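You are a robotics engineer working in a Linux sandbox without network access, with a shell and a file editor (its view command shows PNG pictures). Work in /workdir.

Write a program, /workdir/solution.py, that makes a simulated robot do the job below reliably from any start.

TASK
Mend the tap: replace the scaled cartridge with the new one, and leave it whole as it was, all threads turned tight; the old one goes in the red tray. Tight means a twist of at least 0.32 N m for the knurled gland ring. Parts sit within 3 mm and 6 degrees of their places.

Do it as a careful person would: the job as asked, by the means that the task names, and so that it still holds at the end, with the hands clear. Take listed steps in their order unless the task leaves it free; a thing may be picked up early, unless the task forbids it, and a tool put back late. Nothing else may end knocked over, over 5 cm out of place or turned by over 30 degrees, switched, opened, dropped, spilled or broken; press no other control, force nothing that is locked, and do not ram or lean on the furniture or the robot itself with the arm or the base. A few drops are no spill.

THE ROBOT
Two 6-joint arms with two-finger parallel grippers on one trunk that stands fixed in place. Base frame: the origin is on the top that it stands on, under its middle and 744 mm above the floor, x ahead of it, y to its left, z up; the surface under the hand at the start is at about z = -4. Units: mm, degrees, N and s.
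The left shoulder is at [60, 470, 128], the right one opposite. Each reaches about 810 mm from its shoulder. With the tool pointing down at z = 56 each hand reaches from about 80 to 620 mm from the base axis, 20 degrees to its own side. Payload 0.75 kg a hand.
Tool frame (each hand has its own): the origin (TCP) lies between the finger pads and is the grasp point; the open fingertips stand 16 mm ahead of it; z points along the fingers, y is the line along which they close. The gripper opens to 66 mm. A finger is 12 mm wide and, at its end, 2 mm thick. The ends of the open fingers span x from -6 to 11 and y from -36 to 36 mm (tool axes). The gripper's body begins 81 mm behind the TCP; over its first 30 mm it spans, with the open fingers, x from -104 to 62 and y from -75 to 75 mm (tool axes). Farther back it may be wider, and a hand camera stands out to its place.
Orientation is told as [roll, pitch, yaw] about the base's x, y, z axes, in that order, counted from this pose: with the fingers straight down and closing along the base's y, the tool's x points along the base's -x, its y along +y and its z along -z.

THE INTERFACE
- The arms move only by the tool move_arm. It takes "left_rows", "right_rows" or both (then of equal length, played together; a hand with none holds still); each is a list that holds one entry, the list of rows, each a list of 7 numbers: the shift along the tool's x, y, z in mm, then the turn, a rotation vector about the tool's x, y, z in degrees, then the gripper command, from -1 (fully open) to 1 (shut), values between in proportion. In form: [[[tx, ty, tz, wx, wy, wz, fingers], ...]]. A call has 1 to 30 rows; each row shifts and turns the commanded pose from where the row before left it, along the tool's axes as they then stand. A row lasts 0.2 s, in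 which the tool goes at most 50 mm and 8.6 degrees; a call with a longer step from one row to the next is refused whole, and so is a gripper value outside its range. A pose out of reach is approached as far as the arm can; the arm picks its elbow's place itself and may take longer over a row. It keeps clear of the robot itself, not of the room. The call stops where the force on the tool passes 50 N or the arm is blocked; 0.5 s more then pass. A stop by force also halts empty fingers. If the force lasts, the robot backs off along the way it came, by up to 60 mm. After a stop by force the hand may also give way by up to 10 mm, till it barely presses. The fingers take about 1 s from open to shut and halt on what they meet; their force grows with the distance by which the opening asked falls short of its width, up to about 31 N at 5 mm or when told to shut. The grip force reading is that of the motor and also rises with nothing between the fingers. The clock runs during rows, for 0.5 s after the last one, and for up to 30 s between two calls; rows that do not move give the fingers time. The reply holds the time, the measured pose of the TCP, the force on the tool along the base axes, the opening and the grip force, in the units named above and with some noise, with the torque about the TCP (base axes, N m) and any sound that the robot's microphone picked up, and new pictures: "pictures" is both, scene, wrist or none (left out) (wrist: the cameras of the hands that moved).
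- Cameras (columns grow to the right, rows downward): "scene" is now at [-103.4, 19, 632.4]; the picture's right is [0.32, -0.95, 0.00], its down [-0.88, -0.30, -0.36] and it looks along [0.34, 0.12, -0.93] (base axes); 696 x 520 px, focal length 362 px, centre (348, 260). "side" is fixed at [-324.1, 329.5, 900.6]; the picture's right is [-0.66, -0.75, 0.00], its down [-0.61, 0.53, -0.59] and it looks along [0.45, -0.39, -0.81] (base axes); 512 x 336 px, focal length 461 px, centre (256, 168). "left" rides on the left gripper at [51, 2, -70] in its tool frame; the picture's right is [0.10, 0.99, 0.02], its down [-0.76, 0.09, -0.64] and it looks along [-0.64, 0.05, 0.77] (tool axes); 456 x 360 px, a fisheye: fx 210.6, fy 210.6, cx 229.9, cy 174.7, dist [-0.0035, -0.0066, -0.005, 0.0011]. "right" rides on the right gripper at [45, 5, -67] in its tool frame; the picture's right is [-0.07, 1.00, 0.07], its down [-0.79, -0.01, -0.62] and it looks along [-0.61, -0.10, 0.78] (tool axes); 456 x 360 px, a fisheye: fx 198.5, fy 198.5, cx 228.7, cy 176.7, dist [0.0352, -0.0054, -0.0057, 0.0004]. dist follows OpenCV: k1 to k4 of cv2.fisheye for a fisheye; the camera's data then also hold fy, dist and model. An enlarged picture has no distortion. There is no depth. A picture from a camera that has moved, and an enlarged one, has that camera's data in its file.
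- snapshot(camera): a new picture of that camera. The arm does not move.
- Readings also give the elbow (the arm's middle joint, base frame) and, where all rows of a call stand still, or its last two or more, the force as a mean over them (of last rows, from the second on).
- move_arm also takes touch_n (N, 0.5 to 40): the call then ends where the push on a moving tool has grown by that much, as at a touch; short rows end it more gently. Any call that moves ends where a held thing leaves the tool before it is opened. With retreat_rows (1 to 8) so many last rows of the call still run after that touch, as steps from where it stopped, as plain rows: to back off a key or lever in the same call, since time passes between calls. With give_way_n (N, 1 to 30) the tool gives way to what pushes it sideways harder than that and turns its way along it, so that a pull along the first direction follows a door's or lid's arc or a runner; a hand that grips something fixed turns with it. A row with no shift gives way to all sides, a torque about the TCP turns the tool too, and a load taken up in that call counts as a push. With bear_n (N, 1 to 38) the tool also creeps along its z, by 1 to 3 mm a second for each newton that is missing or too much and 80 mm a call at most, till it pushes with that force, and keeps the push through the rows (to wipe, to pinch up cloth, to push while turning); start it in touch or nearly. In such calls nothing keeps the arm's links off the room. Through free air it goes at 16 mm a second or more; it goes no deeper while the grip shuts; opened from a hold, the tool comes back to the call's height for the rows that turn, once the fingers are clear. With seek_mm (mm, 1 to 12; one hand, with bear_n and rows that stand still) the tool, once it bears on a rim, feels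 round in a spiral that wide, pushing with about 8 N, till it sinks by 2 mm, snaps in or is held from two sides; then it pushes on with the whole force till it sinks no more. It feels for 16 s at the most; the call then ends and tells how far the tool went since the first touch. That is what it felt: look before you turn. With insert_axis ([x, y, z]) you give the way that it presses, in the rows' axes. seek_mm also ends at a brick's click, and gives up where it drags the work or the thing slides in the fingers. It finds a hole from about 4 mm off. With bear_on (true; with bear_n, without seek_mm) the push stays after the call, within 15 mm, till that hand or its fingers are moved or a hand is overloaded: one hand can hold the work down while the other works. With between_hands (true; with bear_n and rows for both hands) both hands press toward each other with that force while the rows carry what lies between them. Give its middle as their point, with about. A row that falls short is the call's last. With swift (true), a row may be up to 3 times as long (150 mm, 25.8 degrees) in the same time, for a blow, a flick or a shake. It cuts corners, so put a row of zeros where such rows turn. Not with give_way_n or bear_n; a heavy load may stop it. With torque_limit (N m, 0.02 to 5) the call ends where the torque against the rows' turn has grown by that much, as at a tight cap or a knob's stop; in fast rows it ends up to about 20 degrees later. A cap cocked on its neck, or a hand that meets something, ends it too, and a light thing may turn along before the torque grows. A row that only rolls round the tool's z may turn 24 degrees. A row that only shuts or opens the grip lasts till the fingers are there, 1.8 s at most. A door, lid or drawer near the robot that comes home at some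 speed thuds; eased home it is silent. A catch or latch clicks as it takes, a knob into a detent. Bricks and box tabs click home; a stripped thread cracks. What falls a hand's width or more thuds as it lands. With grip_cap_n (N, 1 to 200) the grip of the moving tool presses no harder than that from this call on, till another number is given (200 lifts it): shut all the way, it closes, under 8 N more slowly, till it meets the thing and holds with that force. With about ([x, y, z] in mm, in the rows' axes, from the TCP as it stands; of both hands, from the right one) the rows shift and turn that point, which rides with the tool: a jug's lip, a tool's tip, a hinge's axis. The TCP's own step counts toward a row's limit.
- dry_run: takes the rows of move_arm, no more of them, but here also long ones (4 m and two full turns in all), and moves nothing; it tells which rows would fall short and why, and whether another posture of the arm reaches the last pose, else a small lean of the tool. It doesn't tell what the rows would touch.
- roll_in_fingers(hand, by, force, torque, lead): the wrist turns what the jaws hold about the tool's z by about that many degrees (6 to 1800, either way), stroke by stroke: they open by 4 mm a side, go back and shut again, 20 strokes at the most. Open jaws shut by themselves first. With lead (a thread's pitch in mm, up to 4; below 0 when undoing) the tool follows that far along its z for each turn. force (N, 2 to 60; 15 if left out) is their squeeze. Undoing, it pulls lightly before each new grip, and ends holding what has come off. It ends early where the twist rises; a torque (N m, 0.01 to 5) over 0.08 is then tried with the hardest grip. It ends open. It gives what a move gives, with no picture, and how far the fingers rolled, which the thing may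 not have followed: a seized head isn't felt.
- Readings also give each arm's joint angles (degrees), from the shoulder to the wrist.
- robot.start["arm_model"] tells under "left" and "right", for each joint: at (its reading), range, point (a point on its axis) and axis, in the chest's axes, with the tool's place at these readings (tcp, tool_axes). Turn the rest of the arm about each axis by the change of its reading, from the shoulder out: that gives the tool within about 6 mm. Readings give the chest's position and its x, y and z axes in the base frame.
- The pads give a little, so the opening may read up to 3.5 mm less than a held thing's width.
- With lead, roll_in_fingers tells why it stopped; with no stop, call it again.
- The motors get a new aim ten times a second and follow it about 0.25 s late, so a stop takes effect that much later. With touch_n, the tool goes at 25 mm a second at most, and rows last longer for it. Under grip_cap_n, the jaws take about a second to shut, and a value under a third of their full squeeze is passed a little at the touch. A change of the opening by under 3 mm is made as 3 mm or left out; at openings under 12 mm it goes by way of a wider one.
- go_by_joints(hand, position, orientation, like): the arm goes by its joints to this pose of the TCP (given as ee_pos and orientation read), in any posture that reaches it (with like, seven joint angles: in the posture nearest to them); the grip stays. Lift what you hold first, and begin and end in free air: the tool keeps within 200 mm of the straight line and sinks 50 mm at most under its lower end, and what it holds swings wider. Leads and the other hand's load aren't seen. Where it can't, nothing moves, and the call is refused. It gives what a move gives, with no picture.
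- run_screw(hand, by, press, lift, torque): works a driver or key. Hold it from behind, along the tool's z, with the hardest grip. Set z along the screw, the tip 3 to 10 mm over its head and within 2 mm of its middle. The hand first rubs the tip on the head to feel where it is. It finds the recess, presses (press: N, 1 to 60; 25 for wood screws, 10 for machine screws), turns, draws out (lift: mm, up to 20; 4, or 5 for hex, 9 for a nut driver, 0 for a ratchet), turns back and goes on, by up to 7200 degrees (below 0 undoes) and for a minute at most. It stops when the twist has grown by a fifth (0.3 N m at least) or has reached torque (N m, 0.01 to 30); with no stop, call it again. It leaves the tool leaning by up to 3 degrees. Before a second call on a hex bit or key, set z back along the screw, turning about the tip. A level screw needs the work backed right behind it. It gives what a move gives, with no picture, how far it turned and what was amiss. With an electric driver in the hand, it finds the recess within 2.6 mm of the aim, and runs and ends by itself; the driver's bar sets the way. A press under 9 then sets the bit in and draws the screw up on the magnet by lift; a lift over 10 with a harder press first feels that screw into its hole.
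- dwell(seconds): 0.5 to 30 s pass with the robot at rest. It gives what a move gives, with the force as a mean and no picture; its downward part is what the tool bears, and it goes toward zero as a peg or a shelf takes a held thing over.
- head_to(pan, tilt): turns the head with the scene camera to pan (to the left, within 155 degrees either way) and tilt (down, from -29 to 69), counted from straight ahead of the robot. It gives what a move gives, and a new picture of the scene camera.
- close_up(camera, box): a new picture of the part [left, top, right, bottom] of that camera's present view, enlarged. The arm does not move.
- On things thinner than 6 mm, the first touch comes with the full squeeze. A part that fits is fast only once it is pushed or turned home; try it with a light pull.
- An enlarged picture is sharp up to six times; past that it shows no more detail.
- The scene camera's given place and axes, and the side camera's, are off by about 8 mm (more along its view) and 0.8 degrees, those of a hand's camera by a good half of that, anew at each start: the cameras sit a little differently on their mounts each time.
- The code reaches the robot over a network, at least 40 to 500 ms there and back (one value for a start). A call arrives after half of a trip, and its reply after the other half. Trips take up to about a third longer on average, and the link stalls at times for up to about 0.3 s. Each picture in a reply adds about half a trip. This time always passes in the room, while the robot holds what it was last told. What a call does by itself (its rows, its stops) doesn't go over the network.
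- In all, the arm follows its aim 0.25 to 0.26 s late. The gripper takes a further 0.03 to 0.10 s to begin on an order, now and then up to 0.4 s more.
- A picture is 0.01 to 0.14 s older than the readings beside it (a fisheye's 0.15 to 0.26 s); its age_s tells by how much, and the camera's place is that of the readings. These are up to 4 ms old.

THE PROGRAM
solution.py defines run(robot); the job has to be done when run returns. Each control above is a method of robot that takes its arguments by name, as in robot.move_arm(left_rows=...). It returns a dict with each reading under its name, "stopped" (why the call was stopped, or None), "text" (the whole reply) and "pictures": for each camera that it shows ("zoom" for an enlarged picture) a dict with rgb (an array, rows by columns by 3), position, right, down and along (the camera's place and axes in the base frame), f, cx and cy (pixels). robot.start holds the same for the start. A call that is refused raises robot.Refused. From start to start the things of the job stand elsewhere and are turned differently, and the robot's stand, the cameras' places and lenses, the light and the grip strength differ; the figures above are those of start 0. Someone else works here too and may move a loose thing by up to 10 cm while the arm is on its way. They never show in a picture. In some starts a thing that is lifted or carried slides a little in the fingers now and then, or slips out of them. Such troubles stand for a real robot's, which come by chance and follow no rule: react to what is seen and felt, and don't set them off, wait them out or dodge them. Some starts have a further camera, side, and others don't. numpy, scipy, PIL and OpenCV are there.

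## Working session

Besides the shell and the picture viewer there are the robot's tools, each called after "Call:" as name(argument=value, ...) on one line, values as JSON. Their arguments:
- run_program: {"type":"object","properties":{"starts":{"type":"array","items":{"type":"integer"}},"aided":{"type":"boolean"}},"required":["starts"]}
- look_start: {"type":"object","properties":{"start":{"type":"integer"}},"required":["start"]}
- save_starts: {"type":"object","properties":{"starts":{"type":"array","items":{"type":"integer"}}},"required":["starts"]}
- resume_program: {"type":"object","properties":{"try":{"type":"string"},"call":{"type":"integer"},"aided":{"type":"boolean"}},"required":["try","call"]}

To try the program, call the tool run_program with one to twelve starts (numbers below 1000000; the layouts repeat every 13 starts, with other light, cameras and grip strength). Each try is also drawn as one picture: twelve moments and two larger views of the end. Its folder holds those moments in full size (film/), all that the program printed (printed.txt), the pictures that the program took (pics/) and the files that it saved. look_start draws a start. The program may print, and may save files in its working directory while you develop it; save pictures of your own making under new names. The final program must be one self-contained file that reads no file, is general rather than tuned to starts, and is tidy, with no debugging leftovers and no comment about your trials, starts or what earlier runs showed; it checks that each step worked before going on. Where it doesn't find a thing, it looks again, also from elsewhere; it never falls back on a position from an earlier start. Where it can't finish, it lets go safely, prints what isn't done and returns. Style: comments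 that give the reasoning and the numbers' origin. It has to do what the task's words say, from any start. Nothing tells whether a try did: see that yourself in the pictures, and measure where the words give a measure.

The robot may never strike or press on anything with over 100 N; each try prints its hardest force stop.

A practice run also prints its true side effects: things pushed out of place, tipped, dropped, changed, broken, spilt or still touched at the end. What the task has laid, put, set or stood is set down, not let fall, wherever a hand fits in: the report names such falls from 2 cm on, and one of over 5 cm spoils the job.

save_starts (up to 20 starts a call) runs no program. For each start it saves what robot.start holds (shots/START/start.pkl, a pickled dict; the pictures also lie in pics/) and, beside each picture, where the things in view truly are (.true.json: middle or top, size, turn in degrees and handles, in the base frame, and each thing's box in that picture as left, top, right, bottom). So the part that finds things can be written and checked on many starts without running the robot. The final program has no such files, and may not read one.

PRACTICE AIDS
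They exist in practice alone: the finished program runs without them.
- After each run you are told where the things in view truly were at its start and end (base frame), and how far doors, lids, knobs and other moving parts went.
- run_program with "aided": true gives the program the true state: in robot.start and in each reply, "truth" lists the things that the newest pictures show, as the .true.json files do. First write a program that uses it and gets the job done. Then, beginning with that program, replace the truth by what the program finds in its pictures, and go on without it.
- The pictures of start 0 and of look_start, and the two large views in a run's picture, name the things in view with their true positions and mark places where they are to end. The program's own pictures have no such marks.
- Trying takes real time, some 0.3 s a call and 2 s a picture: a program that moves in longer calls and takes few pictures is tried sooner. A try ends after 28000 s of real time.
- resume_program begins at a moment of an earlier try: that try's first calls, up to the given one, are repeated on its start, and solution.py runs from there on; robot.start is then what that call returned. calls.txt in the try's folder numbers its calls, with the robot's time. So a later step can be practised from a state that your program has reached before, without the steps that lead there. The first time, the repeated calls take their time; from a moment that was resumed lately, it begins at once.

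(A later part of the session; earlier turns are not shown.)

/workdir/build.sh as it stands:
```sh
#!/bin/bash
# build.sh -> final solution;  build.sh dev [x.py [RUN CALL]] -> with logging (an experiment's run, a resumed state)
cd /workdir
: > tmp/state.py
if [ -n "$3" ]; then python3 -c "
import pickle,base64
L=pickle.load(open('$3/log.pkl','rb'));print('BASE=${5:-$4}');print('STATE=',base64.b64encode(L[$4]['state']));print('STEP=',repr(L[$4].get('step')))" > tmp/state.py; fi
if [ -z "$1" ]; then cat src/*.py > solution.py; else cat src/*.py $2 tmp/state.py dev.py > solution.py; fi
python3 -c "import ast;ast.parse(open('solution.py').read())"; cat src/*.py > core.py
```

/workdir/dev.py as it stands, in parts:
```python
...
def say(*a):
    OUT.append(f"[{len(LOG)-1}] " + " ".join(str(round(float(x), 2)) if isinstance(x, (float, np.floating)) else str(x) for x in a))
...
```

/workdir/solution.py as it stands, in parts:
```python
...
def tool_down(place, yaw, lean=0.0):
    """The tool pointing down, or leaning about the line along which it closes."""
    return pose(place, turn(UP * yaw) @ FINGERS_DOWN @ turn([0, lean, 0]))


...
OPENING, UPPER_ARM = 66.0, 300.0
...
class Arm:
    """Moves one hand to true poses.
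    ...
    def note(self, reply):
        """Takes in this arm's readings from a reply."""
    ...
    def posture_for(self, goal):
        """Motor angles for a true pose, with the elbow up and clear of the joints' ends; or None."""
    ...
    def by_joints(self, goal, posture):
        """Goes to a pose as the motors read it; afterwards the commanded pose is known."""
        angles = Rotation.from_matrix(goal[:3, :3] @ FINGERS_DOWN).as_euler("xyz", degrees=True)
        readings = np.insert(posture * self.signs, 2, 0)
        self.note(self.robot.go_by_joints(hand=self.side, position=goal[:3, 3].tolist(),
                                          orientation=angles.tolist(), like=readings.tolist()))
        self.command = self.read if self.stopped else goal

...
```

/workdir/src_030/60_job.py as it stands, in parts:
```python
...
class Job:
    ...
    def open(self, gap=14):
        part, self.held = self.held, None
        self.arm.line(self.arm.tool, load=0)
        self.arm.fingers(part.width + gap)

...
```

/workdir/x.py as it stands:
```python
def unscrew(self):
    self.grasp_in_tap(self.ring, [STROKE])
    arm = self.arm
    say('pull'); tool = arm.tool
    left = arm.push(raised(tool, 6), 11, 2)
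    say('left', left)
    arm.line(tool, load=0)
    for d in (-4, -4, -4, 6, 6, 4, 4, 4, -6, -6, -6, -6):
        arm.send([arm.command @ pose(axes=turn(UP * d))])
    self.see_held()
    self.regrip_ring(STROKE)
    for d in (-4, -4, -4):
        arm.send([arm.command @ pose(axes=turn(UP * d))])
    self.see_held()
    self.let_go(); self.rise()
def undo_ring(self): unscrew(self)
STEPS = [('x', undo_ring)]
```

```bash
cd /workdir && cat src/70_job.py; cat st.py; cat show.sh; cat ed.py
```

```text
# ---------------------------------------------------------------- the job

STROKE = 150.0  # the wrist rolls from this angle to its negative; its ends are at 175
THREAD = 7.5  # how far the ring rises till it is off its thread
TIGHT = 0.55  # N m as read: the 0.32 asked for, the wrist's friction of up to 0.1 and a margin
FRICTION = 12.0  # N that the joints' friction may add to the reading as the hand rises
TRIES = 8  # for each step


class Job(Hands):
    """The steps. Each can begin anew from whatever a failed try has left."""

    def look_round(self):
        """Finds the tap, and gauges each arm by views of it from postures that differ as much as room allows."""
        survey = self.survey
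        for arm in self.arms.values():
            self.rest(arm)
            arm.by_joints(arm.command, arm.motors)
        survey.find_tap()
        near = self.nearest_arm(survey.tap[:3, 3])
        # Views as distance short of the tap, height, roll and lean.
        for arm, views in ((self.other_arm(near), [(60, 220, 0, -20), (110, 200, 70, 0)]),
                           (near, [(0, 230, 60, 0), (0, 185, -70, 0), (0, 180, 60, 0)])):
            self.use(arm)
            heading = bearing(survey.tap[:3, 3] - arm.shoulder)
            tap_seen, fingers_seen = False, survey.sight_fingers(arm, 0.95)
            for back, height, roll, lean in views:
                place = survey.on_tap(UP * height) - circle(back, 0, [heading])[0]
                posture = arm.posture_for(tool_down(place, heading - roll, lean))
                route = posture is not None and arm.clear_route(posture)
                if route:
                    arm.swing(route)
                    fingers_seen = fingers_seen or survey.sight_fingers(arm, 0.9)
                    tap_seen |= survey.sight(arm.side, with_knob=True, rough=True)
            # Against something dark a part of the fingers' outline is lost; at a pinch that will do.
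            if not (tap_seen and (fingers_seen or survey.sight_fingers(arm, 0.7))):
                raise Trouble(f"the {arm.side} hand's camera does not make out the tap and the fingers")
        self.parts = self.knob, self.ring, self.old, self.new = parts_at(survey.scale)
        for part in (self.knob, self.ring, self.old):
            part.frame = pose(self.seat(part))

    def is_off(self, part):
        """Whether a part is found somewhere off the tap."""
        left_in_tap = part.frame is not None and self.at_tap(part.frame)
        return not left_in_tap and self.find(part)

    def take_off(self, part, release):
        """Frees a part from the tap by calling `release`, and parks it on the table."""
        spots = self.parking(self.nearest_arm(self.seat(part)))
        if not self.held:
            if self.is_off(part):
                return self.stand_up(part)
            release()
        self.set_down(spots)

    def pull_knob(self):
        self.take_off(self.knob, lambda: self.lift_off(self.grasp_in_tap(self.knob), 18))

    def undo_ring(self):
        self.take_off(self.ring, self.unscrew)

    def on_axis(self, height):
        """The tool as it is rolled, on the tap's axis, with the held part `height` over its seat."""
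        tool = self.arm.tool
        return pose([*self.survey.tap[:2, 3], tool[2, 3] + height - self.height()], tool[:3, :3])

    def regrip_ring(self, roll):
        """Lets go, winds the wrist back to `roll` and takes the ring at the height that it has reached."""
        self.see_held()
        self.ring.frame[:3, 3] = self.seat(self.ring) + UP * max(self.height(), 0)
        self.let_go()
        self.arm.roll_to(roll, 22)
        grip = grip_on(self.ring, 0)
        self.arm.settle(self.ring.frame @ inverse(grip), GRASP)
        self.close_on(self.ring, grip)

    def ring_lifts(self):
        """Whether the held ring follows a light pull by 3 mm; on its thread it gives 1.5 at the most."""
        arm, tool = self.arm, self.arm.tool
        for most in (8, 14):
            if arm.push(raised(tool, 6), most, 2) < 3:
                return True
            if arm.force[2] < -FRICTION - 2:
                break
        arm.line(tool, load=0)
        return False

    def unscrew(self):
        """Turns the ring till a light pull lifts it; that takes about four turns."""
        self.grasp_in_tap(self.ring, [STROKE])
        for _ in range(11):
            if self.height() > THREAD / 2 and self.ring_lifts():
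                return self.lift_off(self.on_axis(0), 27)
            # A tight ring gives within these slow degrees; one that still binds is taken anew, not forced.
            self.arm.roll_to(STROKE - 20, 5)
            if self.arm.torque[2] > -TIGHT:
                self.arm.roll_to(-STROKE, 20, torque_limit=0.5)
            self.regrip_ring(STROKE)
        raise Trouble("the gland ring does not come free")

    def draw_old(self):
        """Works the old cartridge up till its seal is free, 22 mm over its seat.

        The seal may hold as hard as the pads do, so a plain pull could slip
        off. Rocked, it walks out; but under a hard pull the pads walk up its
        neck too, and then go down for a new grip while the seal holds it.
        """
        seated = self.grasp_in_tap(self.old)
        arm, old = self.arm, self.old
        gripped_at, lead, strained = self.height(), 6, False
        for _ in range(40):
            before = self.height()
            if before > 26:
                return self.lift_off(raised(seated, arm.tool[2, 3] - seated[2, 3] - before), 38)
            if strained and gripped_at + 7 < before < 18:
                gripped_at, strained = self.press_flange(3), False
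                old.frame[2, 3] = self.seat(old)[2] + gripped_at
                self.close_on(old, self.grip)
                continue
            arm.line(raised(seated, arm.tool[2, 3] - seated[2, 3] + lead), 2, load=0)
            strained |= arm.force[2] < -FRICTION - 6
            if self.height() < before + 2:
                arm.rock(old.frame[:3, 0] * 9)
            if self.height() < before + 2:
                lead = min(lead + 2, 14)
        raise Trouble("the old cartridge does not come loose")

    def bin_old(self):
        """Sets the old cartridge down in the tray; also one that has fallen into it, if the fingers can get at it."""
        filled = self.see_tray()
        if filled and sum(self.in_tray(snag) for snag in self.snags) > 2:
            return
        if not (self.held or self.is_off(self.old)):
            if filled:
                return
            self.draw_old()
        self.fetch(self.old, self.nearest_arm(self.tray))
        self.set_down([self.tray])
        self.check_tray()

    def check_tray(self):
        if not self.see_tray():
            raise Trouble("the old cartridge is not in the tray")

    def bring(self, part, height, rolls=ROLLS):
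        """Gets a part onto the tap's axis, held; gives the tool's pose for the part at its seat."""
        if not (self.held or self.is_off(part)):
            return self.grasp_in_tap(part, rolls)
        self.stand_up(part)
        self.fetch(part, self.nearest_arm(self.seat(part)))
        if part is self.ring and length(self.grip[:2, 2]) > 0.14:  # 8 degrees aslant, the wrist cannot turn it
            self.set_down(self.parking(self.arm))
            self.pick_up(part, [0])
        return self.offer(height, rolls)

    def insert_new(self):
        """Pushes the new cartridge home, no harder than its seal needs.

        The pads may slide down its neck, so the fingertips feel for the last of the way.
        """
        seated = self.bring(self.new, 34)
        self.feel_in(seated, 19, 3)  # its body meets the rim 25 mm over the seat, its seal at 22
        if self.height() > 2 and self.arm.push(raised(seated, 2), 70, 2.5) > 18:
            raise Trouble("the new cartridge sticks at the rim")
        if self.press_flange(70) > 1.5:  # half of what the task allows
            raise Trouble("the new cartridge does not go home")
        self.arm.fingers(self.new.width + PLAY)
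        self.rise()

    def tighten(self):
        """Turns on in small steps; whether the twist then reaches its mark."""
        twists = [0.0]
        while len(twists) < 25 and twists[-1] < TIGHT:
            self.arm.send([self.arm.command @ pose(axes=turn(UP * 3))])
            twists.append(self.arm.torque[2])
        # Pads that slip short of the mark have still done enough if they keep up 0.44 N m.
        return twists[-1] >= TIGHT or np.median(twists[-9:]) > 0.44

    def screw_ring(self):
        """Runs the ring down in strokes till it turns stiffly (it runs free at under 0.2 N m), then tightens it."""
        self.bring(self.ring, 30, [-STROKE])
        for _ in range(12):
            if self.height() > THREAD - 2:  # a light push helps the thread to catch
                self.arm.push(self.on_axis(2), 6)
            self.arm.roll_to(STROKE, 10, torque_limit=0.2)
            stiff = self.arm.stopped or self.arm.torque[2] > 0.25
            self.regrip_ring(-STROKE)
            if stiff and self.tighten():
                break
        else:
            raise Trouble("the gland ring does not come tight")
        self.see_held()
        height, self.held = self.height(), None
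        self.arm.fingers(OPENING)  # with the twist still on: easing the wrist first could turn the ring back
        self.rise()
        if height > 2.5:  # the task allows 3 mm
            self.unscrew()
            raise Trouble("the gland ring binds short of its seat")

    def push_knob(self):
        """Slides the knob onto the stem and presses on its top, since the pads would slip, till it snaps."""
        seated = self.bring(self.knob, 19)
        arm, knob = self.arm, self.knob
        self.feel_in(seated, 0, 7)
        self.let_go()
        top = self.tips_at(knob, knob.seat + knob.height)
        arm.line(raised(top, 16), 8)
        if "snap" not in arm.last_sound:
            arm.fingers(8)
            arm.settle(raised(top, 7), [2, 2, 3])
            arm.push(raised(top, -5), 60, 2.5)
        self.rise()
        if "snap" not in arm.last_sound:
            raise Trouble("the knob does not snap home")

    def recover(self):
        """Gets the working hand up and clear. A part that is well into the tap is left there."""
        part = self.held
        if part and not self.still_held():
            part.frame = None
            self.let_go()
        elif part and self.at_tap(self.arm.tool) and self.height() < 10:
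            self.let_go()
        self.rise()

    def withdraw(self):
        if self.held:
            self.set_down(self.parking(self.arm))
        self.rest(self.arm)


STEPS = [("find the tap", Job.look_round),
         ("take the knob off", Job.pull_knob),
         ("take the gland ring off", Job.undo_ring),
         ("put the old cartridge in the red tray", Job.bin_old),
         ("fit the new cartridge", Job.insert_new),
         ("screw the gland ring tight", Job.screw_ring),
         ("press the knob on", Job.push_knob),
         ("leave the old cartridge in the red tray", Job.check_tray)]


def succeeds(robot, job, step):
    """Does a step, beginning it anew after any trouble; whether it worked in the end."""
    for _ in range(TRIES):
        try:
            step(job)
            return True
        except (Trouble, robot.Refused) as trouble:
            print("Trouble:", trouble)
            with contextlib.suppress(Trouble, robot.Refused):
                job.recover()
    return False


def run(robot):
    job = Job(robot)
    undone = list(itertools.dropwhile(lambda step: succeeds(robot, job, step[1]), STEPS))
    if not succeeds(robot, job, Job.withdraw):
        undone.append(("get the hands clear", None))
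    print("Not done: " + "; ".join(name for name, _ in undone) if undone else "The tap is mended.")
import pickle,io,zlib,numpy as np,core
from core import *
np.set_printoptions(precision=2,suppress=True,linewidth=200)
def thaw(b):
    class U(pickle.Unpickler):
        def persistent_load(s,p): return None if p=='robot' else np.zeros(p[1],np.uint8) if p[0]=='a' else getattr(core,p[1])
    return U(io.BytesIO(zlib.decompress(b))).load()
def log(run):
    import glob
    return pickle.load(open(sorted(glob.glob(f'/workdir/runs/{run}*/log.pkl'))[0] if '/' not in run else run+'/log.pkl','rb'))
#!/bin/bash
# show.sh RUN FROM TO : compact log lines between two call numbers
awk -F'[][]' -v a=$2 -v b=$3 '$2>=a && $2<=b' runs/$1*/out.txt | tr -s ' ' | sed 's/\[ /[/g; s/ t [0-9.]* / /' | cut -c1-${4:-170}
def sub(f,a,b):
    f='/workdir/'+f; s=open(f).read(); assert s.count(a)==1,(f,s.count(a),a); open(f,'w').write(s.replace(a,b))
def cut(f,a,b,new):
    f='/workdir/'+f; s=open(f).read(); i=s.index(a); j=s.index(b,i); open(f,'w').write(s[:i]+new+s[j:])
H,J,A,S,P,T,PIC='src/60_hands.py','src/70_job.py','src/40_arm.py','src/50_survey.py','src/35_parts.py','src/30_tapfit.py','src/20_picture.py'
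```

```bash
cd /workdir && cp solution.py tmp/sol_backup.py && ./build.sh && awk 'length>120' solution.py; cp final_065.py solution.py; ls shots | head -40; ls runs | tail -32; cat > tmp/reach.py <<'E'
import sys; sys.path.insert(0,'/workdir')
from st import *
import glob
class R: pass
for f in sorted(glob.glob('/workdir/shots/*/start.pkl'))[:30]:
    r=R(); r.start=pickle.load(open(f,'rb'))
    out=[]
    for s in ('left','right'):
        a=Arm(r,s); side=np.sign(a.shoulder[1])
        for x,yaw in ((110,80),(-10,115)):
            p=a.posture_for(tool_down([x,side*180,260],-side*yaw,10))
            out.append(None if p is None else p.round().astype(int).tolist())
    print(f.split('/')[-2],a.shoulder.round(),out)
E
python3 tmp/reach.py
```

```text
0
1
10
11
12
13
14
15
16
17
18
19
2
20
21
22
23
24
25
26
27
3
32
35
4
45
48
5
6
61
7
8
9
064_start225
064_start226
064_start227
064_start228
065_start402701
065_start402702
065_start402703
065_start402704
065_start402705
065_start402706
065_start402707
065_start402708
065_start402709
065_start402710
065_start402711
065_start402712
066_start402713
066_start511208
066_start523947
066_start608132
066_start654321
066_start700019
066_start733580
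066_start781246
066_start820775
066_start868403
066_start905162
066_start977734
067_start402713
067_start511208
067_start781246
067_start820775
0 [  60. -470.  128.] [[-80, -6, 91, 0, 105, 0], [-105, -5, 90, 2, 105, 11], [80, -6, 91, 0, 105, 0], [105, -5, 90, -2, 105, -11]]
1 [  60. -470.  128.] [[-80, -6, 91, 0, 105, 0], [-105, -5, 90, 2, 105, 11], [80, -6, 91, 0, 105, 0], [105, -5, 90, -2, 105, -11]]
10 [  60. -470.  128.] [[-80, -6, 91, 0, 105, 0], [-105, -5, 90, 2, 105, 11], [80, -6, 91, 0, 105, 0], [105, -5, 90, -2, 105, -11]]
11 [  60. -470.  128.] [[-80, -6, 91, 0, 105, 0], [-105, -5, 90, 2, 105, 11], [80, -6, 91, 0, 105, 0], [105, -5, 90, -2, 105, -11]]
12 [  60. -470.  128.] [[-80, -6, 91, 0, 105, 0], [-105, -5, 90, 2, 105, 11], [80, -6, 91, 0, 105, 0], [105, -5, 90, -2, 105, -11]]
13 [  60. -470.  128.] [[-80, -6, 91, 0, 105, 0], [-105, -5, 90, 2, 105, 11], [80, -6, 91, 0, 105, 0], [105, -5, 90, -2, 105, -11]]
14 [  60. -470.  128.] [[-80, -6, 91, 0, 105, 0], [-105, -5, 90, 2, 105, 11], [80, -6, 91, 0, 105, 0], [105, -5, 90, -2, 105, -11]]
15 [  60. -470.  128.] [[-80, -6, 91, 0, 105, 0], [-105, -5, 90, 2, 105, 11], [80, -6, 91, 0, 105, 0], [105, -5, 90, -2, 105, -11]]
16 [  60. -470.  128.] [[-80, -6, 91, 0, 105, 0], [-105, -5, 90, 2, 105, 11], [80, -6, 91, 0, 105, 0], [105, -5, 90, -2, 105, -11]]
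17 [  60. -470.  128.] [[-80, -6, 91, 0, 105, 0], [-105, -5, 90, 2, 105, 11], [80, -6, 91, 0, 105, 0], [105, -5, 90, -2, 105, -11]]
18 [  60. -470.  128.] [[-80, -6, 91, 0, 105, 0], [-105, -5, 90, 2, 105, 11], [80, -6, 91, 0, 105, 0], [105, -5, 90, -2, 105, -11]]
19 [  60. -470.  128.] [[-80, -6, 91, 0, 105, 0], [-105, -5, 90, 2, 105, 11], [80, -6, 91, 0, 105, 0], [105, -5, 90, -2, 105, -11]]
2 [  60. -470.  128.] [[-80, -6, 91, 0, 105, 0], [-105, -5, 90, 2, 105, 11], [80, -6, 91, 0, 105, 0], [105, -5, 90, -2, 105, -11]]
20 [  60. -470.  128.] [[-80, -6, 91, 0, 105, 0], [-105, -5, 90, 2, 105, 11], [80, -6, 91, 0, 105, 0], [105, -5, 90, -2, 105, -11]]
21 [  60. -470.  128.] [[-80, -6, 91, 0, 105, 0], [-105, -5, 90, 2, 105, 11], [80, -6, 91, 0, 105, 0], [105, -5, 90, -2, 105, -11]]
22 [  60. -470.  128.] [[-80, -6, 91, 0, 105, 0], [-105, -5, 90, 2, 105, 11], [80, -6, 91, 0, 105, 0], [105, -5, 90, -2, 105, -11]]
23 [  60. -470.  128.] [[-80, -6, 91, 0, 105, 0], [-105, -5, 90, 2, 105, 11], [80, -6, 91, 0, 105, 0], [105, -5, 90, -2, 105, -11]]
24 [  60. -470.  128.] [[-80, -6, 91, 0, 105, 0], [-105, -5, 90, 2, 105, 11], [80, -6, 91, 0, 105, 0], [105, -5, 90, -2, 105, -11]]
25 [  60. -470.  128.] [[-80, -6, 91, 0, 105, 0], [-105, -5, 90, 2, 105, 11], [80, -6, 91, 0, 105, 0], [105, -5, 90, -2, 105, -11]]
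26 [  60. -470.  128.] [[-80, -6, 91, 0, 105, 0], [-105, -5, 90, 2, 105, 11], [80, -6, 91, 0, 105, 0], [105, -5, 90, -2, 105, -11]]
27 [  60. -470.  128.] [[-80, -6, 91, 0, 105, 0], [-105, -5, 90, 2, 105, 11], [80, -6, 91, 0, 105, 0], [105, -5, 90, -2, 105, -11]]
3 [  60. -470.  128.] [[-80, -6, 91, 0, 105, 0], [-105, -5, 90, 2, 105, 11], [80, -6, 91, 0, 105, 0], [105, -5, 90, -2, 105, -11]]
32 [  60. -470.  128.] [[-80, -6, 91, 0, 105, 0], [-105, -5, 90, 2, 105, 11], [80, -6, 91, 0, 105, 0], [105, -5, 90, -2, 105, -11]]
35 [  60. -470.  128.] [[-80, -6, 91, 0, 105, 0], [-105, -5, 90, 2, 105, 11], [80, -6, 91, 0, 105, 0], [105, -5, 90, -2, 105, -11]]
4 [  60. -470.  128.] [[-80, -6, 91, 0, 105, 0], [-105, -5, 90, 2, 105, 11], [80, -6, 91, 0, 105, 0], [105, -5, 90, -2, 105, -11]]
45 [  60. -470.  128.] [[-80, -6, 91, 0, 105, 0], [-105, -5, 90, 2, 105, 11], [80, -6, 91, 0, 105, 0], [105, -5, 90, -2, 105, -11]]
48 [  60. -470.  128.] [[-80, -6, 91, 0, 105, 0], [-105, -5, 90, 2, 105, 11], [80, -6, 91, 0, 105, 0], [105, -5, 90, -2, 105, -11]]
5 [  60. -470.  128.] [[-80, -6, 91, 0, 105, 0], [-105, -5, 90, 2, 105, 11], [80, -6, 91, 0, 105, 0], [105, -5, 90, -2, 105, -11]]
6 [  60. -470.  128.] [[-80, -6, 91, 0, 105, 0], [-105, -5, 90, 2, 105, 11], [80, -6, 91, 0, 105, 0], [105, -5, 90, -2, 105, -11]]
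61 [  60. -470.  128.] [[-80, -6, 91, 0, 105, 0], [-105, -5, 90, 2, 105, 11], [80, -6, 91, 0, 105, 0], [105, -5, 90, -2, 105, -11]]
```

```bash
cd /workdir && cat src/20_picture.py src/50_survey.py
```

```text
# ---------------------------------------------------------------- pictures

def told_frame(data):
    """A camera's pose as the robot tells it."""
    axes = np.array([data["right"], data["down"], data["along"]]).T
    return pose(data["position"], Rotation.from_matrix(axes).as_matrix())


class Picture:
    """A picture without distortion, scaled so that the grey table is (1, 1, 1)."""

    def __init__(self, data, frame):
        self.frame = frame
        self.f = data["f"]
        self.centre = np.array([data["cx"], data["cy"]]) - 0.5  # counted in pixel middles
        raw = np.asarray(data["rgb"], np.float32)
        self.rgb = cv2.GaussianBlur(raw, (0, 0), 0.8) / self.table_colour(raw)
        self.size = np.array(raw.shape[1::-1])
        hsv = cv2.cvtColor(self.rgb, cv2.COLOR_RGB2HSV)
        self.hue, self.saturation, self.value = hsv.transpose(2, 0, 1)

    @staticmethod
    def table_colour(raw):
        """The commonest nearly neutral colour; casts reach a saturation of 0.2."""
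        colours = cv2.blur(raw, (5, 5))[::4, ::4].reshape(-1, 3) + 1
        top = colours.max(1)
        neutral = (top > 65) & (colours.min(1) > 0.73 * top)
        if neutral.sum() < 100:
            return np.full(3, 140, np.float32)
        colours = colours[neutral]
        tints = colours / colours.sum(1, keepdims=True)
        off = length(tints - np.median(tints, axis=0))
        return np.median(colours[off <= np.median(off)], axis=0)

    def pixels(self, points, frame=None):
        """Where points show; `frame` is the camera's pose in their axes."""
        frame = self.frame if frame is None else frame
        seen = (np.asarray(points, float) - frame[:3, 3]) @ frame[:3, :3]
        return seen[..., :2] / np.maximum(seen[..., 2:], 1.0) * self.f + self.centre

    def rays(self, pixels):
        flat = (np.asarray(pixels, float) - self.centre) / self.f
        return flat @ self.frame[:3, :2].T + self.frame[:3, 2]

    def on_level(self, pixels, height):
        rays = self.rays(pixels)
        return self.frame[:3, 3] + rays * (height - self.frame[2, 3]) / rays[..., 2:]

    def shows(self, pixels, margin=3):
        return ((pixels >= margin) & (pixels <= self.size - 1 - margin)).all(-1)

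    def coloured(self, colour):
        hue, spread, saturation = colour
        return ((abs(wrapped(self.hue - hue)) < spread)
                & (self.saturation > saturation) & (self.value > 0.2))

    def grey(self):
        """What looks like the table, be it in shadow."""
        return (self.saturation < 0.2) & (self.value > 0.45)

    def black(self, grow=7):
        """The robot's own parts, with a border."""
        mask = ((self.value < 0.4) & (self.saturation * self.value < 0.1)).astype(np.uint8)
        return cv2.dilate(mask, np.ones((grow, grow), np.uint8))

    def covered(self, solids, frame=None):
        """The mask of convex solids, each given by its points."""
        mask = np.zeros(self.value.shape, np.uint8)
        for points in solids:
            corners = np.clip(self.pixels(points, frame), -9999, 9999).round().astype(np.int32)
            cv2.fillConvexPoly(mask, cv2.convexHull(corners), 1)
        return mask


def sample(image, pixels):
    """The image's values at an array of pixels, which need not be whole."""
    pixels = np.asarray(pixels, np.float32)
    if not len(pixels):
        return np.zeros(0)
    values = cv2.remap(image, pixels.reshape(len(pixels), -1, 2), None, cv2.INTER_LINEAR,
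                       borderMode=cv2.BORDER_REPLICATE)
    return values.reshape(pixels.shape[:-1] + image.shape[2:])


# A model's edges are given as points and directions, such that the inside is
# on the left as the picture shows it. `frame` is the camera's pose in the
# model's axes. An image is either a plane that is greater inside, or in colour.

def line_points(first, last, count):
    """Points along an edge, short of its corners, and its direction at each."""
    first, last = np.array(first, float), np.array(last, float)
    shares = np.linspace(0.05, 0.95, count)[:, None]
    return first + shares * (last - first), np.tile(unit(last - first), (count, 1))


def joined(edges):
    return [np.vstack(column) for column in zip(*edges)]


def edge_normals(picture, points, tangents, frame):
    pixels = picture.pixels(points, frame)
    along = unit(picture.pixels(points + 0.1 * tangents, frame) - pixels)
    return pixels, np.c_[-along[:, 1], along[:, 0]]


def nearby_edges(image, pixels, normals, reach):
    """The outermost clear edge within `reach` pixels along each normal, and its steepness."""
    steps = np.arange(reach + 1, -reach - 1.01, -0.5)
    values = sample(image, pixels[:, None] + normals[:, None] * steps[:, None])
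    slopes = 2 * ndimage.gaussian_filter1d(values, 1.5, axis=1, order=1)
    slopes = length(slopes) if image.ndim == 3 else slopes
    clear = slopes[:, 1:-1] >= (0.4 if image.ndim == 3 else 1) * slopes[:, 1:-1].max(1, keepdims=True)
    best = (clear & (slopes[:, 1:-1] >= slopes[:, 2:])).argmax(1) + 1
    before, peak, after = (slopes[np.arange(len(best)), best + k] for k in (-1, 0, 1))
    fraction = np.clip((before - after) / (2 * (before - 2 * peak + after) - 1e-9), -1, 1)
    return pixels + normals * (steps[best] - 0.5 * fraction)[:, None], peak


def sharpness_along(picture, edges, frame):
    """How clear the picture's edges are right on the model's, from 0 to 1; a steepness of 0.1 is clear."""
    _, steepness = nearby_edges(picture.rgb, *edge_normals(picture, *edges, frame), 1.5)
    return np.tanh(steepness / 0.1).mean()


def shift_onto(picture, image, edges, frame, shifts, gap):
    """Shifts the model by that one of `shifts` which gives most contrast across its edges."""
    points, tangents = edges
    if len(points) < 20:
        return frame
    _, normals = edge_normals(picture, points, tangents, frame)
    pixels = picture.pixels(points + shifts[:, None], frame)
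    smooth = cv2.GaussianBlur(image, (0, 0), gap / 2)
    contrast = sample(smooth, pixels - gap * normals) - sample(smooth, pixels + gap * normals)
    contrast = length(contrast) if image.ndim == 3 else contrast
    scores = (np.tanh(2 * contrast) * picture.shows(pixels)).mean(1)
    return pose(-shifts[scores.argmax()]) @ frame


def fit_edges(picture, image, edges_from, frame, spreads, reaches):
    """Refines `frame`, which may be off by about `spreads` (shift and turn of the model).

    Gives the pose, its information matrix and the share of the edge points in
    view that lie close to the model.
    """
    total = np.zeros(6)
    for reach in reaches:
        points, tangents = edges_from(frame)
        if len(points) < 20:
            return frame, None, 0.0
        pixels, normals = edge_normals(picture, points, tangents, frame)
        found, steepness = nearby_edges(image, pixels, normals, reach)
        use = picture.shows(pixels) & (steepness > 0.025)
        if use.sum() < 20:
            return frame, None, 0.0

        def misses(six):
            off = picture.pixels(points[use], nudge(six) @ frame) - found[use]
            return np.r_[(off * normals[use]).sum(1), (total + six) / spreads]

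        # Gauss-Newton steps in which stray edges count ever less.
        six, count = np.zeros(6), use.sum()
        rates = np.array([misses(1e-3 * axis) - misses(six) for axis in np.eye(6)]).T / 1e-3
        for width in reach * np.array([1, 0.5, 0.3, 0.2, 0.2, 0.2]):
            miss = misses(six)
            weights = np.r_[1 / (1 + (miss[:count] / width) ** 2), np.ones(6)]
            information = rates.T * weights @ rates
            six = six - np.linalg.solve(information, rates.T @ (weights * miss))
        close = abs(misses(six)[:count]) < reach / 3
        frame, total = nudge(six) @ frame, total + six
    return frame, information, close.sum() / picture.shows(pixels).sum()


# ---------------------------------------------------------------- the survey

class Survey:
    """Finds together where the tap is and how the arms and the cameras are off.

    The tap is screwed down, so each picture of its block gives a camera's true
    pose. Joint offsets and a camera's seat on its bracket explain these poses
    to about 0.3 mm and 0.1 degrees.
    """

    # How far each unknown may be off: the tap's x, y, z, yaw and scale (%); a
    # camera's shift and turn in its own axes; an arm's joint offsets.
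    SPREADS = {"tap": [50, 50, 7, 30, 3], "scene": [7, 7, 15, 0.7, 0.7, 0.7],
               "left": [5, 5, 9, 0.4, 0.4, 0.4, 0.8, 0.8, 0.8, 3, 2, 2],
               "right": [5, 5, 9, 0.4, 0.4, 0.4, 0.8, 0.8, 0.8, 3, 2, 2]}

    def __init__(self, robot, arms):
        self.robot, self.arms = robot, arms
        self.first_guess = self.tap = pose(UP * -4.0)  # the table is at about -4
        self.scale, self.scene_seat = 1.0, np.eye(4)
        self.spreads = np.concatenate(list(self.SPREADS.values()))
        self.unknowns = np.zeros(len(self.spreads))
        self.sightings = []
        self.head = robot.start["pictures"]["scene"]

    @property
    def table(self):
        return self.tap[2, 3]

    def on_tap(self, points):
        return carry(self.tap, np.asarray(points, float) * self.scale)

    def from_tap(self, frame):
        """A pose in the frame and at the scale of the tap's model."""
        out = inverse(self.tap) @ frame
        out[:3, 3] /= self.scale
        return out

    def adopt(self, unknowns):
        self.unknowns = unknowns
        tap, scene, left, right = np.split(unknowns, [5, 11, 23])
        self.tap = self.first_guess @ pose(tap[:3], turn(UP * tap[3]))
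        self.scale = 1 + tap[4] / 100
        self.scene_seat = nudge(scene)
        for arm, own in ((self.arms["left"], left), (self.arms["right"], right)):
            arm.mount, arm.offsets = arm.told_mount @ nudge(own[:6]), own[6:]

    def camera(self, name, state=None):
        """A camera's true pose, now or in an earlier state of the head or the motors."""
        if name == "scene":
            return (told_frame(self.head) if state is None else state) @ self.scene_seat
        arm = self.arms[name]
        return arm.chain((arm.motors if state is None else state) + arm.offsets)[0] @ arm.mount

    def misses(self, unknowns):
        """How far the unknowns are from zero and the sightings from what they predict, in standard deviations."""
        self.adopt(unknowns)
        out = [unknowns / self.spreads]
        for name, state, seen, weight in self.sightings:
            expected = self.arms[name].mount if state is None else self.from_tap(self.camera(name, state))
            off = expected @ inverse(seen)
            out.append(weight @ np.r_[off[:3, 3], turn_vector(off)])
        return np.concatenate(out)

    def add(self, name, state, fit, doubt):
        """Takes in a fit of edges, if it is good; `doubt` is what the model leaves over."""
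        seen, information, share = fit
        if share < 0.7:
            return False
        spread = np.linalg.inv(information) + np.diag(np.repeat(doubt, 3)) ** 2
        self.sightings.append((name, state, seen, np.linalg.cholesky(np.linalg.inv(spread)).T))
        self.adopt(least_squares(self.misses, self.unknowns, x_scale=self.spreads,
                                 loss="soft_l1", f_scale=3, max_nfev=20, ftol=1e-4).x)
        return True

    def overview(self, pan):
        self.head = self.robot.head_to(pan=pan, tilt=68)["pictures"]["scene"]
        return Picture(self.head, self.camera("scene"))

    def close_up(self, name, points):
        """An enlarged picture that takes in these points."""
        frame = self.camera(name)
        seen = carry(inverse(frame), points)
        flat = np.clip(seen[:, :2] / np.maximum(seen[:, 2:], 1), -1.3, 1.3)
        window = np.array([flat.min(0), flat.max(0)])
        lens = self.head if name == "scene" else self.arms[name].lens
        box = window
        if name != "scene":
            # The robot shows what spans the box's corners once the fisheye's
            # bend (radius = angle, near enough) is taken out.
            box = np.arctan(window)
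            for _ in range(12):
                corners = corners_of(*box.T)
                corners = unit(corners) * np.tan(np.minimum(length(corners), 1.3))[:, None]
                box = box + 0.25 * (window - [corners.min(0), corners.max(0)]).clip(-0.3, 0.3)
        size = np.array(lens["rgb"].shape[1::-1])
        box = box * lens["f"] + [lens["cx"], lens["cy"]]
        low = np.clip(box[0], 0, size - 24)
        high = np.clip(box[1], low + 24, size)
        data = self.robot.close_up(camera=name, box=[int(v) for v in (*low, *high)])["pictures"]["zoom"]
        return Picture(data, frame)

    def sight(self, name, with_knob=False, rough=False):
        """Looks at the block and, if its edges fit, adds what that tells."""
        margin = 35 if rough else 10
        outline = [[x, y, z] for x in (BLOCK_X[0] - margin, BLOCK_X[1] + margin)
                   for y in (BLOCK_Y[0] - margin, BLOCK_Y[1] + margin) for z in (0, BLOCK_TOP)]
        picture = self.close_up(name, self.on_tap(np.vstack([outline, PILLAR]) if with_knob else outline))
        guess = self.from_tap(picture.frame)
        if rough:
            guess = aim_at_block(picture, guess)
        reaches = (30, 20, 12, 6, 3) if rough else (12, 6, 3)
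        state = told_frame(self.head) if name == "scene" else self.arms[name].motors
        return self.add(name, state, sight_tap(picture, guess, with_knob, reaches, picture.black()), [0.25, 0.1])

    def find_tap(self):
        """Begins the survey with the head's camera, which turns aside for another look if need be."""
        self.sightings = []
        for pan in (0, -30, 30):
            for guess in tap_guesses(self.overview(pan), self.table):
                for yaw in (0, 10, -10):
                    self.first_guess = guess @ pose(axes=turn(UP * yaw))
                    self.adopt(np.zeros(len(self.spreads)))
                    if self.sight("scene", with_knob=True, rough=True):
                        if pan:
                            self.overview(0)
                        return
        raise Trouble("the tap is nowhere to be seen")

    def sight_fingers(self, arm, share):
        picture = self.close_up(arm.side, carry(arm.tool, grid([-20, 25], [-42, 42], [0, 30])))
        fit = sight_fingers(picture, arm.mount, arm.width)
        return fit[2] > share and self.add(arm.side, None, fit, [0.2, 2])
```

```bash
cd /workdir && cat runs/066_start402713/printed.txt; sed -n 175,200p runs/066_start402713/calls.txt | cut -c1-200; echo; cat runs/066_start781246/printed.txt; sed -n 262,282p runs/066_start781246/calls.txt | cut -c1-200; echo;  cat runs/066_start511208/printed.txt; sed -n 318,336p runs/066_start511208/calls.txt | cut -c1-200; grep -h "=====" runs/067_start402713/out.txt runs/067_start781246/out.txt runs/067_start511208/out.txt
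```

```text
Trouble: stopped in row 9 (right hand): the held thing left the tool; the commanded pose is now the measured one
Trouble: the right hand has landed on something
Trouble: the right hand has landed on something
Trouble: the right hand has landed on something
Trouble: the right hand has landed on something
Trouble: the right hand has landed on something
Trouble: the right hand has landed on something
Trouble: the right hand has landed on something
Not done: put the old cartridge in the red tray; fit the new cartridge; screw the gland ring tight; press the knob on; leave the old cartridge in the red tray
175 274.8 s move_arm
176 276.1 s move_arm
177 277.8 s move_arm
178 279.4 s move_arm
179 281.9 s move_arm
180 283.5 s move_arm
181 286.0 s move_arm
182 287.8 s move_arm
183 289.7 s move_arm
184 292.3 s move_arm
185 293.3 s move_arm
186 295.2 s move_arm
187 296.9 s move_arm
188 297.0 s dry_run
189 301.9 s move_arm
190 303.0 s head_to
191 303.2 s close_up
192 303.5 s close_up
193 305.4 s dry_run
194 306.5 s move_arm
195 306.6 s dry_run
196 313.3 s move_arm
197 315.3 s move_arm
198 315.5 s close_up
199 317.3 s move_arm
200 317.4 s close_up

Trouble: the place for the old cartridge has changed
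Trouble: the place for the old cartridge has changed
Trouble: the place for the old cartridge has changed
Trouble: stopped in row 17 (left hand): the held thing left the tool; the commanded pose is now the measured one
The tap is mended.
262 381.2 s move_arm
263 381.2 s close_up
264 381.3 s dry_run
265 386.3 s move_arm
266 387.4 s head_to
267 387.5 s dry_run
268 391.9 s move_arm
269 392.9 s move_arm
270 394.4 s move_arm
271 394.7 s dry_run
272 399.1 s move_arm
273 400.3 s head_to
274 400.4 s close_up
275 400.5 s close_up
276 401.5 s close_up
277 402.6 s close_up
278 402.7 s dry_run
279 403.9 s move_arm
280 403.9 s dry_run
281 410.3 s move_arm
282 412.3 s move_arm

Trouble: the gland ring is not where it was
Trouble: the fingers missed the gland ring
Trouble: the fingers missed the gland ring
Trouble: the fingers missed the gland ring
Trouble: the fingers missed the gland ring
Trouble: the fingers missed the gland ring
Trouble: the fingers missed the gland ring
Trouble: the fingers missed the gland ring
Not done: screw the gland ring tight; press the knob on; leave the old cartridge in the red tray
318 520.0 s dry_run
319 523.6 s move_arm
320 525.8 s move_arm
321 526.1 s close_up
322 528.1 s move_arm
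323 528.5 s close_up
324 532.1 s move_arm
325 532.4 s dry_run
326 538.3 s move_arm
327 538.6 s close_up
328 539.1 s close_up
329 540.5 s close_up
330 542.3 s close_up
331 544.0 s close_up
332 545.8 s close_up
333 547.5 s close_up
334 549.1 s dry_run
335 553.6 s move_arm
336 553.9 s close_up
[0] ===== look_round
[27] ===== pull_knob
[67] ===== undo_ring
[148] ===== bin_old
[235] ===== insert_new
[307] ===== screw_ring
[403] ===== push_knob
[461] ===== check_tray
[464] ===== withdraw
[0] ===== look_round
[27] ===== pull_knob
[73] ===== undo_ring
[171] ===== bin_old
[216] ===== bin_old
[238] ===== bin_old
[289] ===== insert_new
[352] ===== screw_ring
[445] ===== push_knob
[501] ===== check_tray
[504] ===== withdraw
[0] ===== look_round
[27] ===== pull_knob
[69] ===== undo_ring
[160] ===== bin_old
[223] ===== insert_new
[284] ===== screw_ring
[396] ===== push_knob
[442] ===== check_tray
[445] ===== withdraw
```

```bash
cd /workdir && cat > x17.py <<'E'

DEVTRIES = 8
def patch(s, robot):
    global STEP
    STEP = 'bin_old'
    for a in s.arms.values():
        a.note(robot.start)
    for a in s.arms.values():
        a.grip = float(np.clip(1 - 2 * a.width / OPENING, -1, 1))
        a.by_joints(a.read, a.motors)
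    s.held = None
    s.old.frame = None
    say('knob', s.knob.frame[:3, 3], 'ring', s.ring.frame[:3, 3])
E
./build.sh dev x17.py runs/067_start402713 235 189; grep -n "STEP\b" solution.py | cut -c1-120
```

```text
1697:    global STEP
1698:    STEP = 'bin_old'
1709:STEP= 'insert_new'
1811:    if names.index(step.__name__) < names.index(globals().get('STEP') or names[0]): return True
```

Call:
resume_program(try="066_start402713", call=189)

```text
start 402713: the program ran to its end; ended at 1018 s after 475 calls; force stops 0; side effects: none; picture: runs/068_start402713/film.png
truly, at the start (base frame, mm): new cartridge middle [127.0, -345.0, 32.0], turned -115.0 degrees; knurled gland ring middle [128.0, -122.0, 100.0], turned -2.0 degrees; blue tap knob middle [128.0, -122.0, 132.0], turned -93.0 degrees; scaled cartridge middle [128.0, -122.0, 102.0], turned -93.0 degrees; red tray top [128.0, 156.0, 3.0], turned -61.0 degrees; leaflet middle [401.0, -256.0, 136.0], turned -109.0 degrees
truly, at the end (base frame, mm): new cartridge middle [128.0, -122.0, 102.0], turned -92.0 degrees; knurled gland ring middle [128.0, -122.0, 100.0], turned -104.0 degrees; blue tap knob middle [128.0, -122.0, 132.0], turned -94.0 degrees; scaled cartridge middle [124.0, 154.0, 36.0], turned -135.0 degrees; red tray top [128.0, 156.0, 3.0], turned -61.0 degrees; leaflet middle [401.0, -256.0, 136.0], turned -109.0 degrees; red tray middle [128.0, 156.0, 14.0], turned -61.0 degrees
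366 insert_new Trouble: stopped in row 11 (right hand): the held thing left the tool; the commanded pose is now the measured one
429 insert_new Trouble: stopped in row 6 (right hand): the held thing left the tool; the commanded pose is now the measured one
The tap is mended.
```

```bash
cd /workdir && ./show.sh 068_start402713 189 300 150 | grep -v "^\[[0-9]*\] [lr] " | head -60; echo ...; ./show.sh 068_start402713 350 470 150 | grep -v "^\[[0-9]*\] [lr] " | head -60
```

```text
[191] knob [74. -248. 1.46] ring [6. -176. 1.74]
[191] ===== bin_old
[194] SEE loose scaled share 0.84 moved [0.38 2.29 -0.89] [-4.22 -0.28] centre [122.8 -240.4 16.8] tilt 81.7
[200] SEE loose scaled share 0.78 moved [0.31 0.67 0.37] [-0.28 -0.04] centre [122.3 -241.1 17. ] tilt 82.0
[202] SEE loose scaled share 0.79 moved [1.07 -0.14 -0.7 ] [0.07 -0.15] centre [122.9 -241. 16.1] tilt 81.8
[206] SEE loose scaled share 0.75 moved [2.11 -0.78 -1.44] [0.02 -0.38] centre [124.2 -240.5 15.1] tilt 81.6
[209] SEE held scaled share 0.78 moved [3.25 0.13 -0.56] [-0. -0.] centre [124.6 -238.4 27.4] tilt 81.9
[219] SEE held scaled share 0.84 moved [5.54 -0.22 0.05] [-0.21 -7.01] centre [-1.6 -289. 37.4] tilt 75.0
[238] SEE loose scaled share 0.8 moved [0.04 -2.23 -0.72] [-3.58 -0.34] centre [-1.3 -289.6 17.2] tilt 81.7
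[245] SEE loose scaled share 0.83 moved [3.3 0.12 2.85] [-0.12 -0.36] centre [-4.3 -290.8 14.5] tilt 81.6
[247] SEE loose scaled share 0.81 moved [3.05 -0.42 -0.88] [0.09 -0.46] centre [-4. -290.2 14.3] tilt 81.5
[251] SEE loose scaled share 0.82 moved [3.45 -0.69 -0.6 ] [-0.13 -0.52] centre [-4. -289.5 14. ] tilt 81.5
[254] SEE held scaled share 0.53 moved [8.08 -0.08 -3.93] [0. 0.] centre [-2.2 -289. 18.8] tilt 81.7
[265] SEE held scaled share 0.62 moved [0.03 0.36 2.46] [0. 0.] centre [-3.7 -288. 57.2] tilt 0.6
[283] SEE loose scaled share 0.69 moved [0.93 2.07 -0.13] [-0.48 -0.22] centre [-1.2 -287.7 32.9] tilt 0.5
[288] SEE loose scaled share 0.73 moved [1.46 2.63 -1.12] [-0.29 -0.45] centre [-4.3 -287.3 31.9] tilt 0.5
[290] SEE loose scaled share 0.72 moved [0.07 -0.37 -1.43] [-0.3 -0.55] centre [-4. -287.6 31.6] tilt 0.6
[293] SEE loose scaled share 0.71 moved [0.64 -0.36 -1.9 ] [-0.34 -0.53] centre [-4. -287.3 31.2] tilt 0.6
[296] SEE held scaled share 0.64 moved [0.86 -0.04 -2.99] [-0. -0.] centre [-5. -287.3 41.6] tilt 0.2
...
[351] SEE loose new share 0.81 moved [-2.79 5.03 -0.44] [-0.26 -0.32] centre [134.2 -344. 32.6] tilt 0.4
[357] SEE loose new share 0.76 moved [-2.28 1.84 -0.65] [-0.25 -0.33] centre [131.2 -345. 32.4] tilt 0.4
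[359] SEE loose new share 0.76 moved [0.27 -0.2 -0.5 ] [-0.19 -0.44] centre [131.2 -345.1 32.6] tilt 0.5
[362] SEE loose new share 0.85 moved [0.54 -0.21 -1.12] [-0.28 -0.36] centre [131.4 -344.9 31.9] tilt 0.5
[365] SEE held new share 0.92 moved [0.6 -0.07 -2.02] [-0. -0.] centre [131.2 -343. 43.5] tilt 0.1
[366] TROUBLE stopped in row 11 (right hand): the held thing left the tool; the commanded pose is now the measured one ['insert_new', 'bring', 'fetch'
[368] ===== insert_new
[372] SEE loose new share 0.92 moved [1.51 2.65 0.79] [1.6 -0.56] centre [84.1 -311.9 16.1] tilt 81.4
[378] SEE loose new share 0.86 moved [2.44 2.85 2.13] [0.11 -0.28] centre [80.6 -313. 15.2] tilt 81.7
[380] SEE loose new share 0.83 moved [2.6 -0.68 -0.2 ] [0.11 -0.34] centre [80.9 -312.4 14.8] tilt 81.7
[384] SEE loose new share 0.88 moved [2.8 -0.48 -0.61] [-0.39 -0.37] centre [81.2 -312.3 14.5] tilt 81.6
[387] SEE held new share 0.91 moved [3.55 0.17 -1.03] [0. 0.] centre [82.3 -311.2 26.2] tilt 82.2
[397] SEE held new share 0.86 moved [-0.12 -0.08 0.1 ] [-0. 0.] centre [170.4 -257.3 52.9] tilt 0.3
[413] SEE loose new share 0.87 moved [0.1 3.96 -0.07] [-0.42 -0.38] centre [169.9 -253.8 33. ] tilt 0.6
[420] SEE loose new share 0.66 moved [0.16 -1.35 -0.17] [-0. 0.42] centre [168.5 -254.2 32.9] tilt 0.4
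[422] SEE loose new share 0.73 moved [0.46 0.5 -0.49] [-0.04 0.02] centre [169.1 -254.7 32.6] tilt 0.0
[425] SEE loose new share 0.81 moved [0.09 0.24 -1.29] [0.14 -0.05] centre [169.2 -254.8 31.8] tilt 0.1
[428] SEE held new share 0.92 moved [0.3 0.07 -1.29] [0. -0.] centre [169.3 -254.5 42.5] tilt 0.2
[429] TROUBLE stopped in row 6 (right hand): the held thing left the tool; the commanded pose is now the measured one ['insert_new', 'bring', 'fetch',
[432] ===== insert_new
[437] SEE loose new share 0.89 moved [-2.81 2.64 -0.08] [-0.42 -0.34] centre [169.7 -253.4 33. ] tilt 0.5
[444] SEE loose new share 0.67 moved [0.72 -0.67 -0.31] [0.18 0.09] centre [168.9 -254.1 32.8] tilt 0.2
[446] SEE loose new share 0.77 moved [-0.14 -0.38 -0.55] [-0.13 0.2 ] centre [168.6 -254.1 32.5] tilt 0.2
[449] SEE loose new share 0.77 moved [0.49 0.56 -1.33] [0.29 -0.11] centre [169. -254.5 31.7] tilt 0.3
[452] SEE held new share 0.85 moved [0.23 0.08 -1.51] [0. -0.] centre [168.1 -254.4 42.1] tilt 0.1
[456] fit sight_tap share 0.86 moved [0.9 -0.25 0.3 ] [0.09 0.59 -0.1 ]
[457] SEE held new share 0.8 moved [-0.08 -0.05 -2.13] [-0. -0.] centre [133. -123.5 162.5] tilt 0.4
[459] SEE held new share 0.66 moved [0. -0.01 0.02] [0. -0.] centre [133.3 -122.9 143.6] tilt 0.2
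```

View /workdir/runs/068_start402713/film.png

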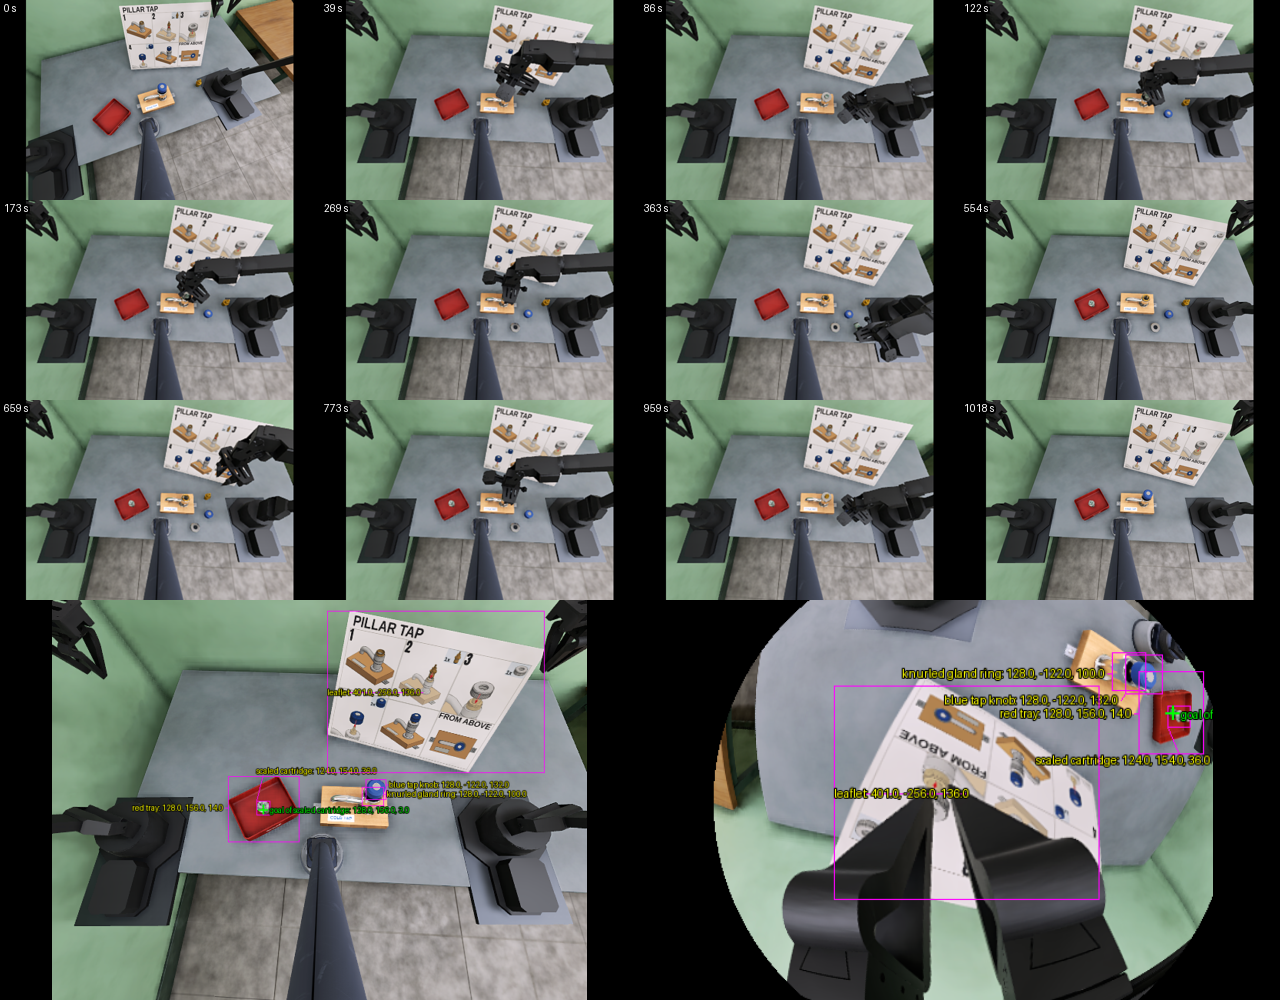

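```bash
cd /workdir && ./build.sh dev x17.py runs/067_start781246 289 272
```

```text
(no output)
```

Call:
resume_program(try="066_start781246", call=272)

```text
start 781246: the program ran to its end; ended at 821 s after 299 calls; force stops 0; side effects: none; picture: runs/069_start781246/film.png
truly, at the start (base frame, mm): new cartridge middle [177.0, -262.0, 30.0], turned -100.0 degrees; knurled gland ring middle [139.0, -121.0, 100.0], turned -27.0 degrees; blue tap knob middle [139.0, -121.0, 131.0], turned -88.0 degrees; red tray top [58.0, 172.0, 2.0], turned -86.0 degrees; leaflet middle [359.0, -267.0, 131.0], turned -89.0 degrees
truly, at the end (base frame, mm): new cartridge middle [140.0, -122.0, 101.0], turned 63.0 degrees; knurled gland ring middle [139.0, -121.0, 98.0], turned 22.0 degrees; blue tap knob middle [139.0, -121.0, 131.0], turned -87.0 degrees; scaled cartridge middle [50.0, 166.0, 17.0], turned -46.0 degrees; red tray top [58.0, 170.0, 2.0], turned -86.0 degrees; leaflet middle [359.0, -267.0, 131.0], turned -89.0 degrees
289 bin_old Trouble: the left hand has landed on something
The tap is mended.
```

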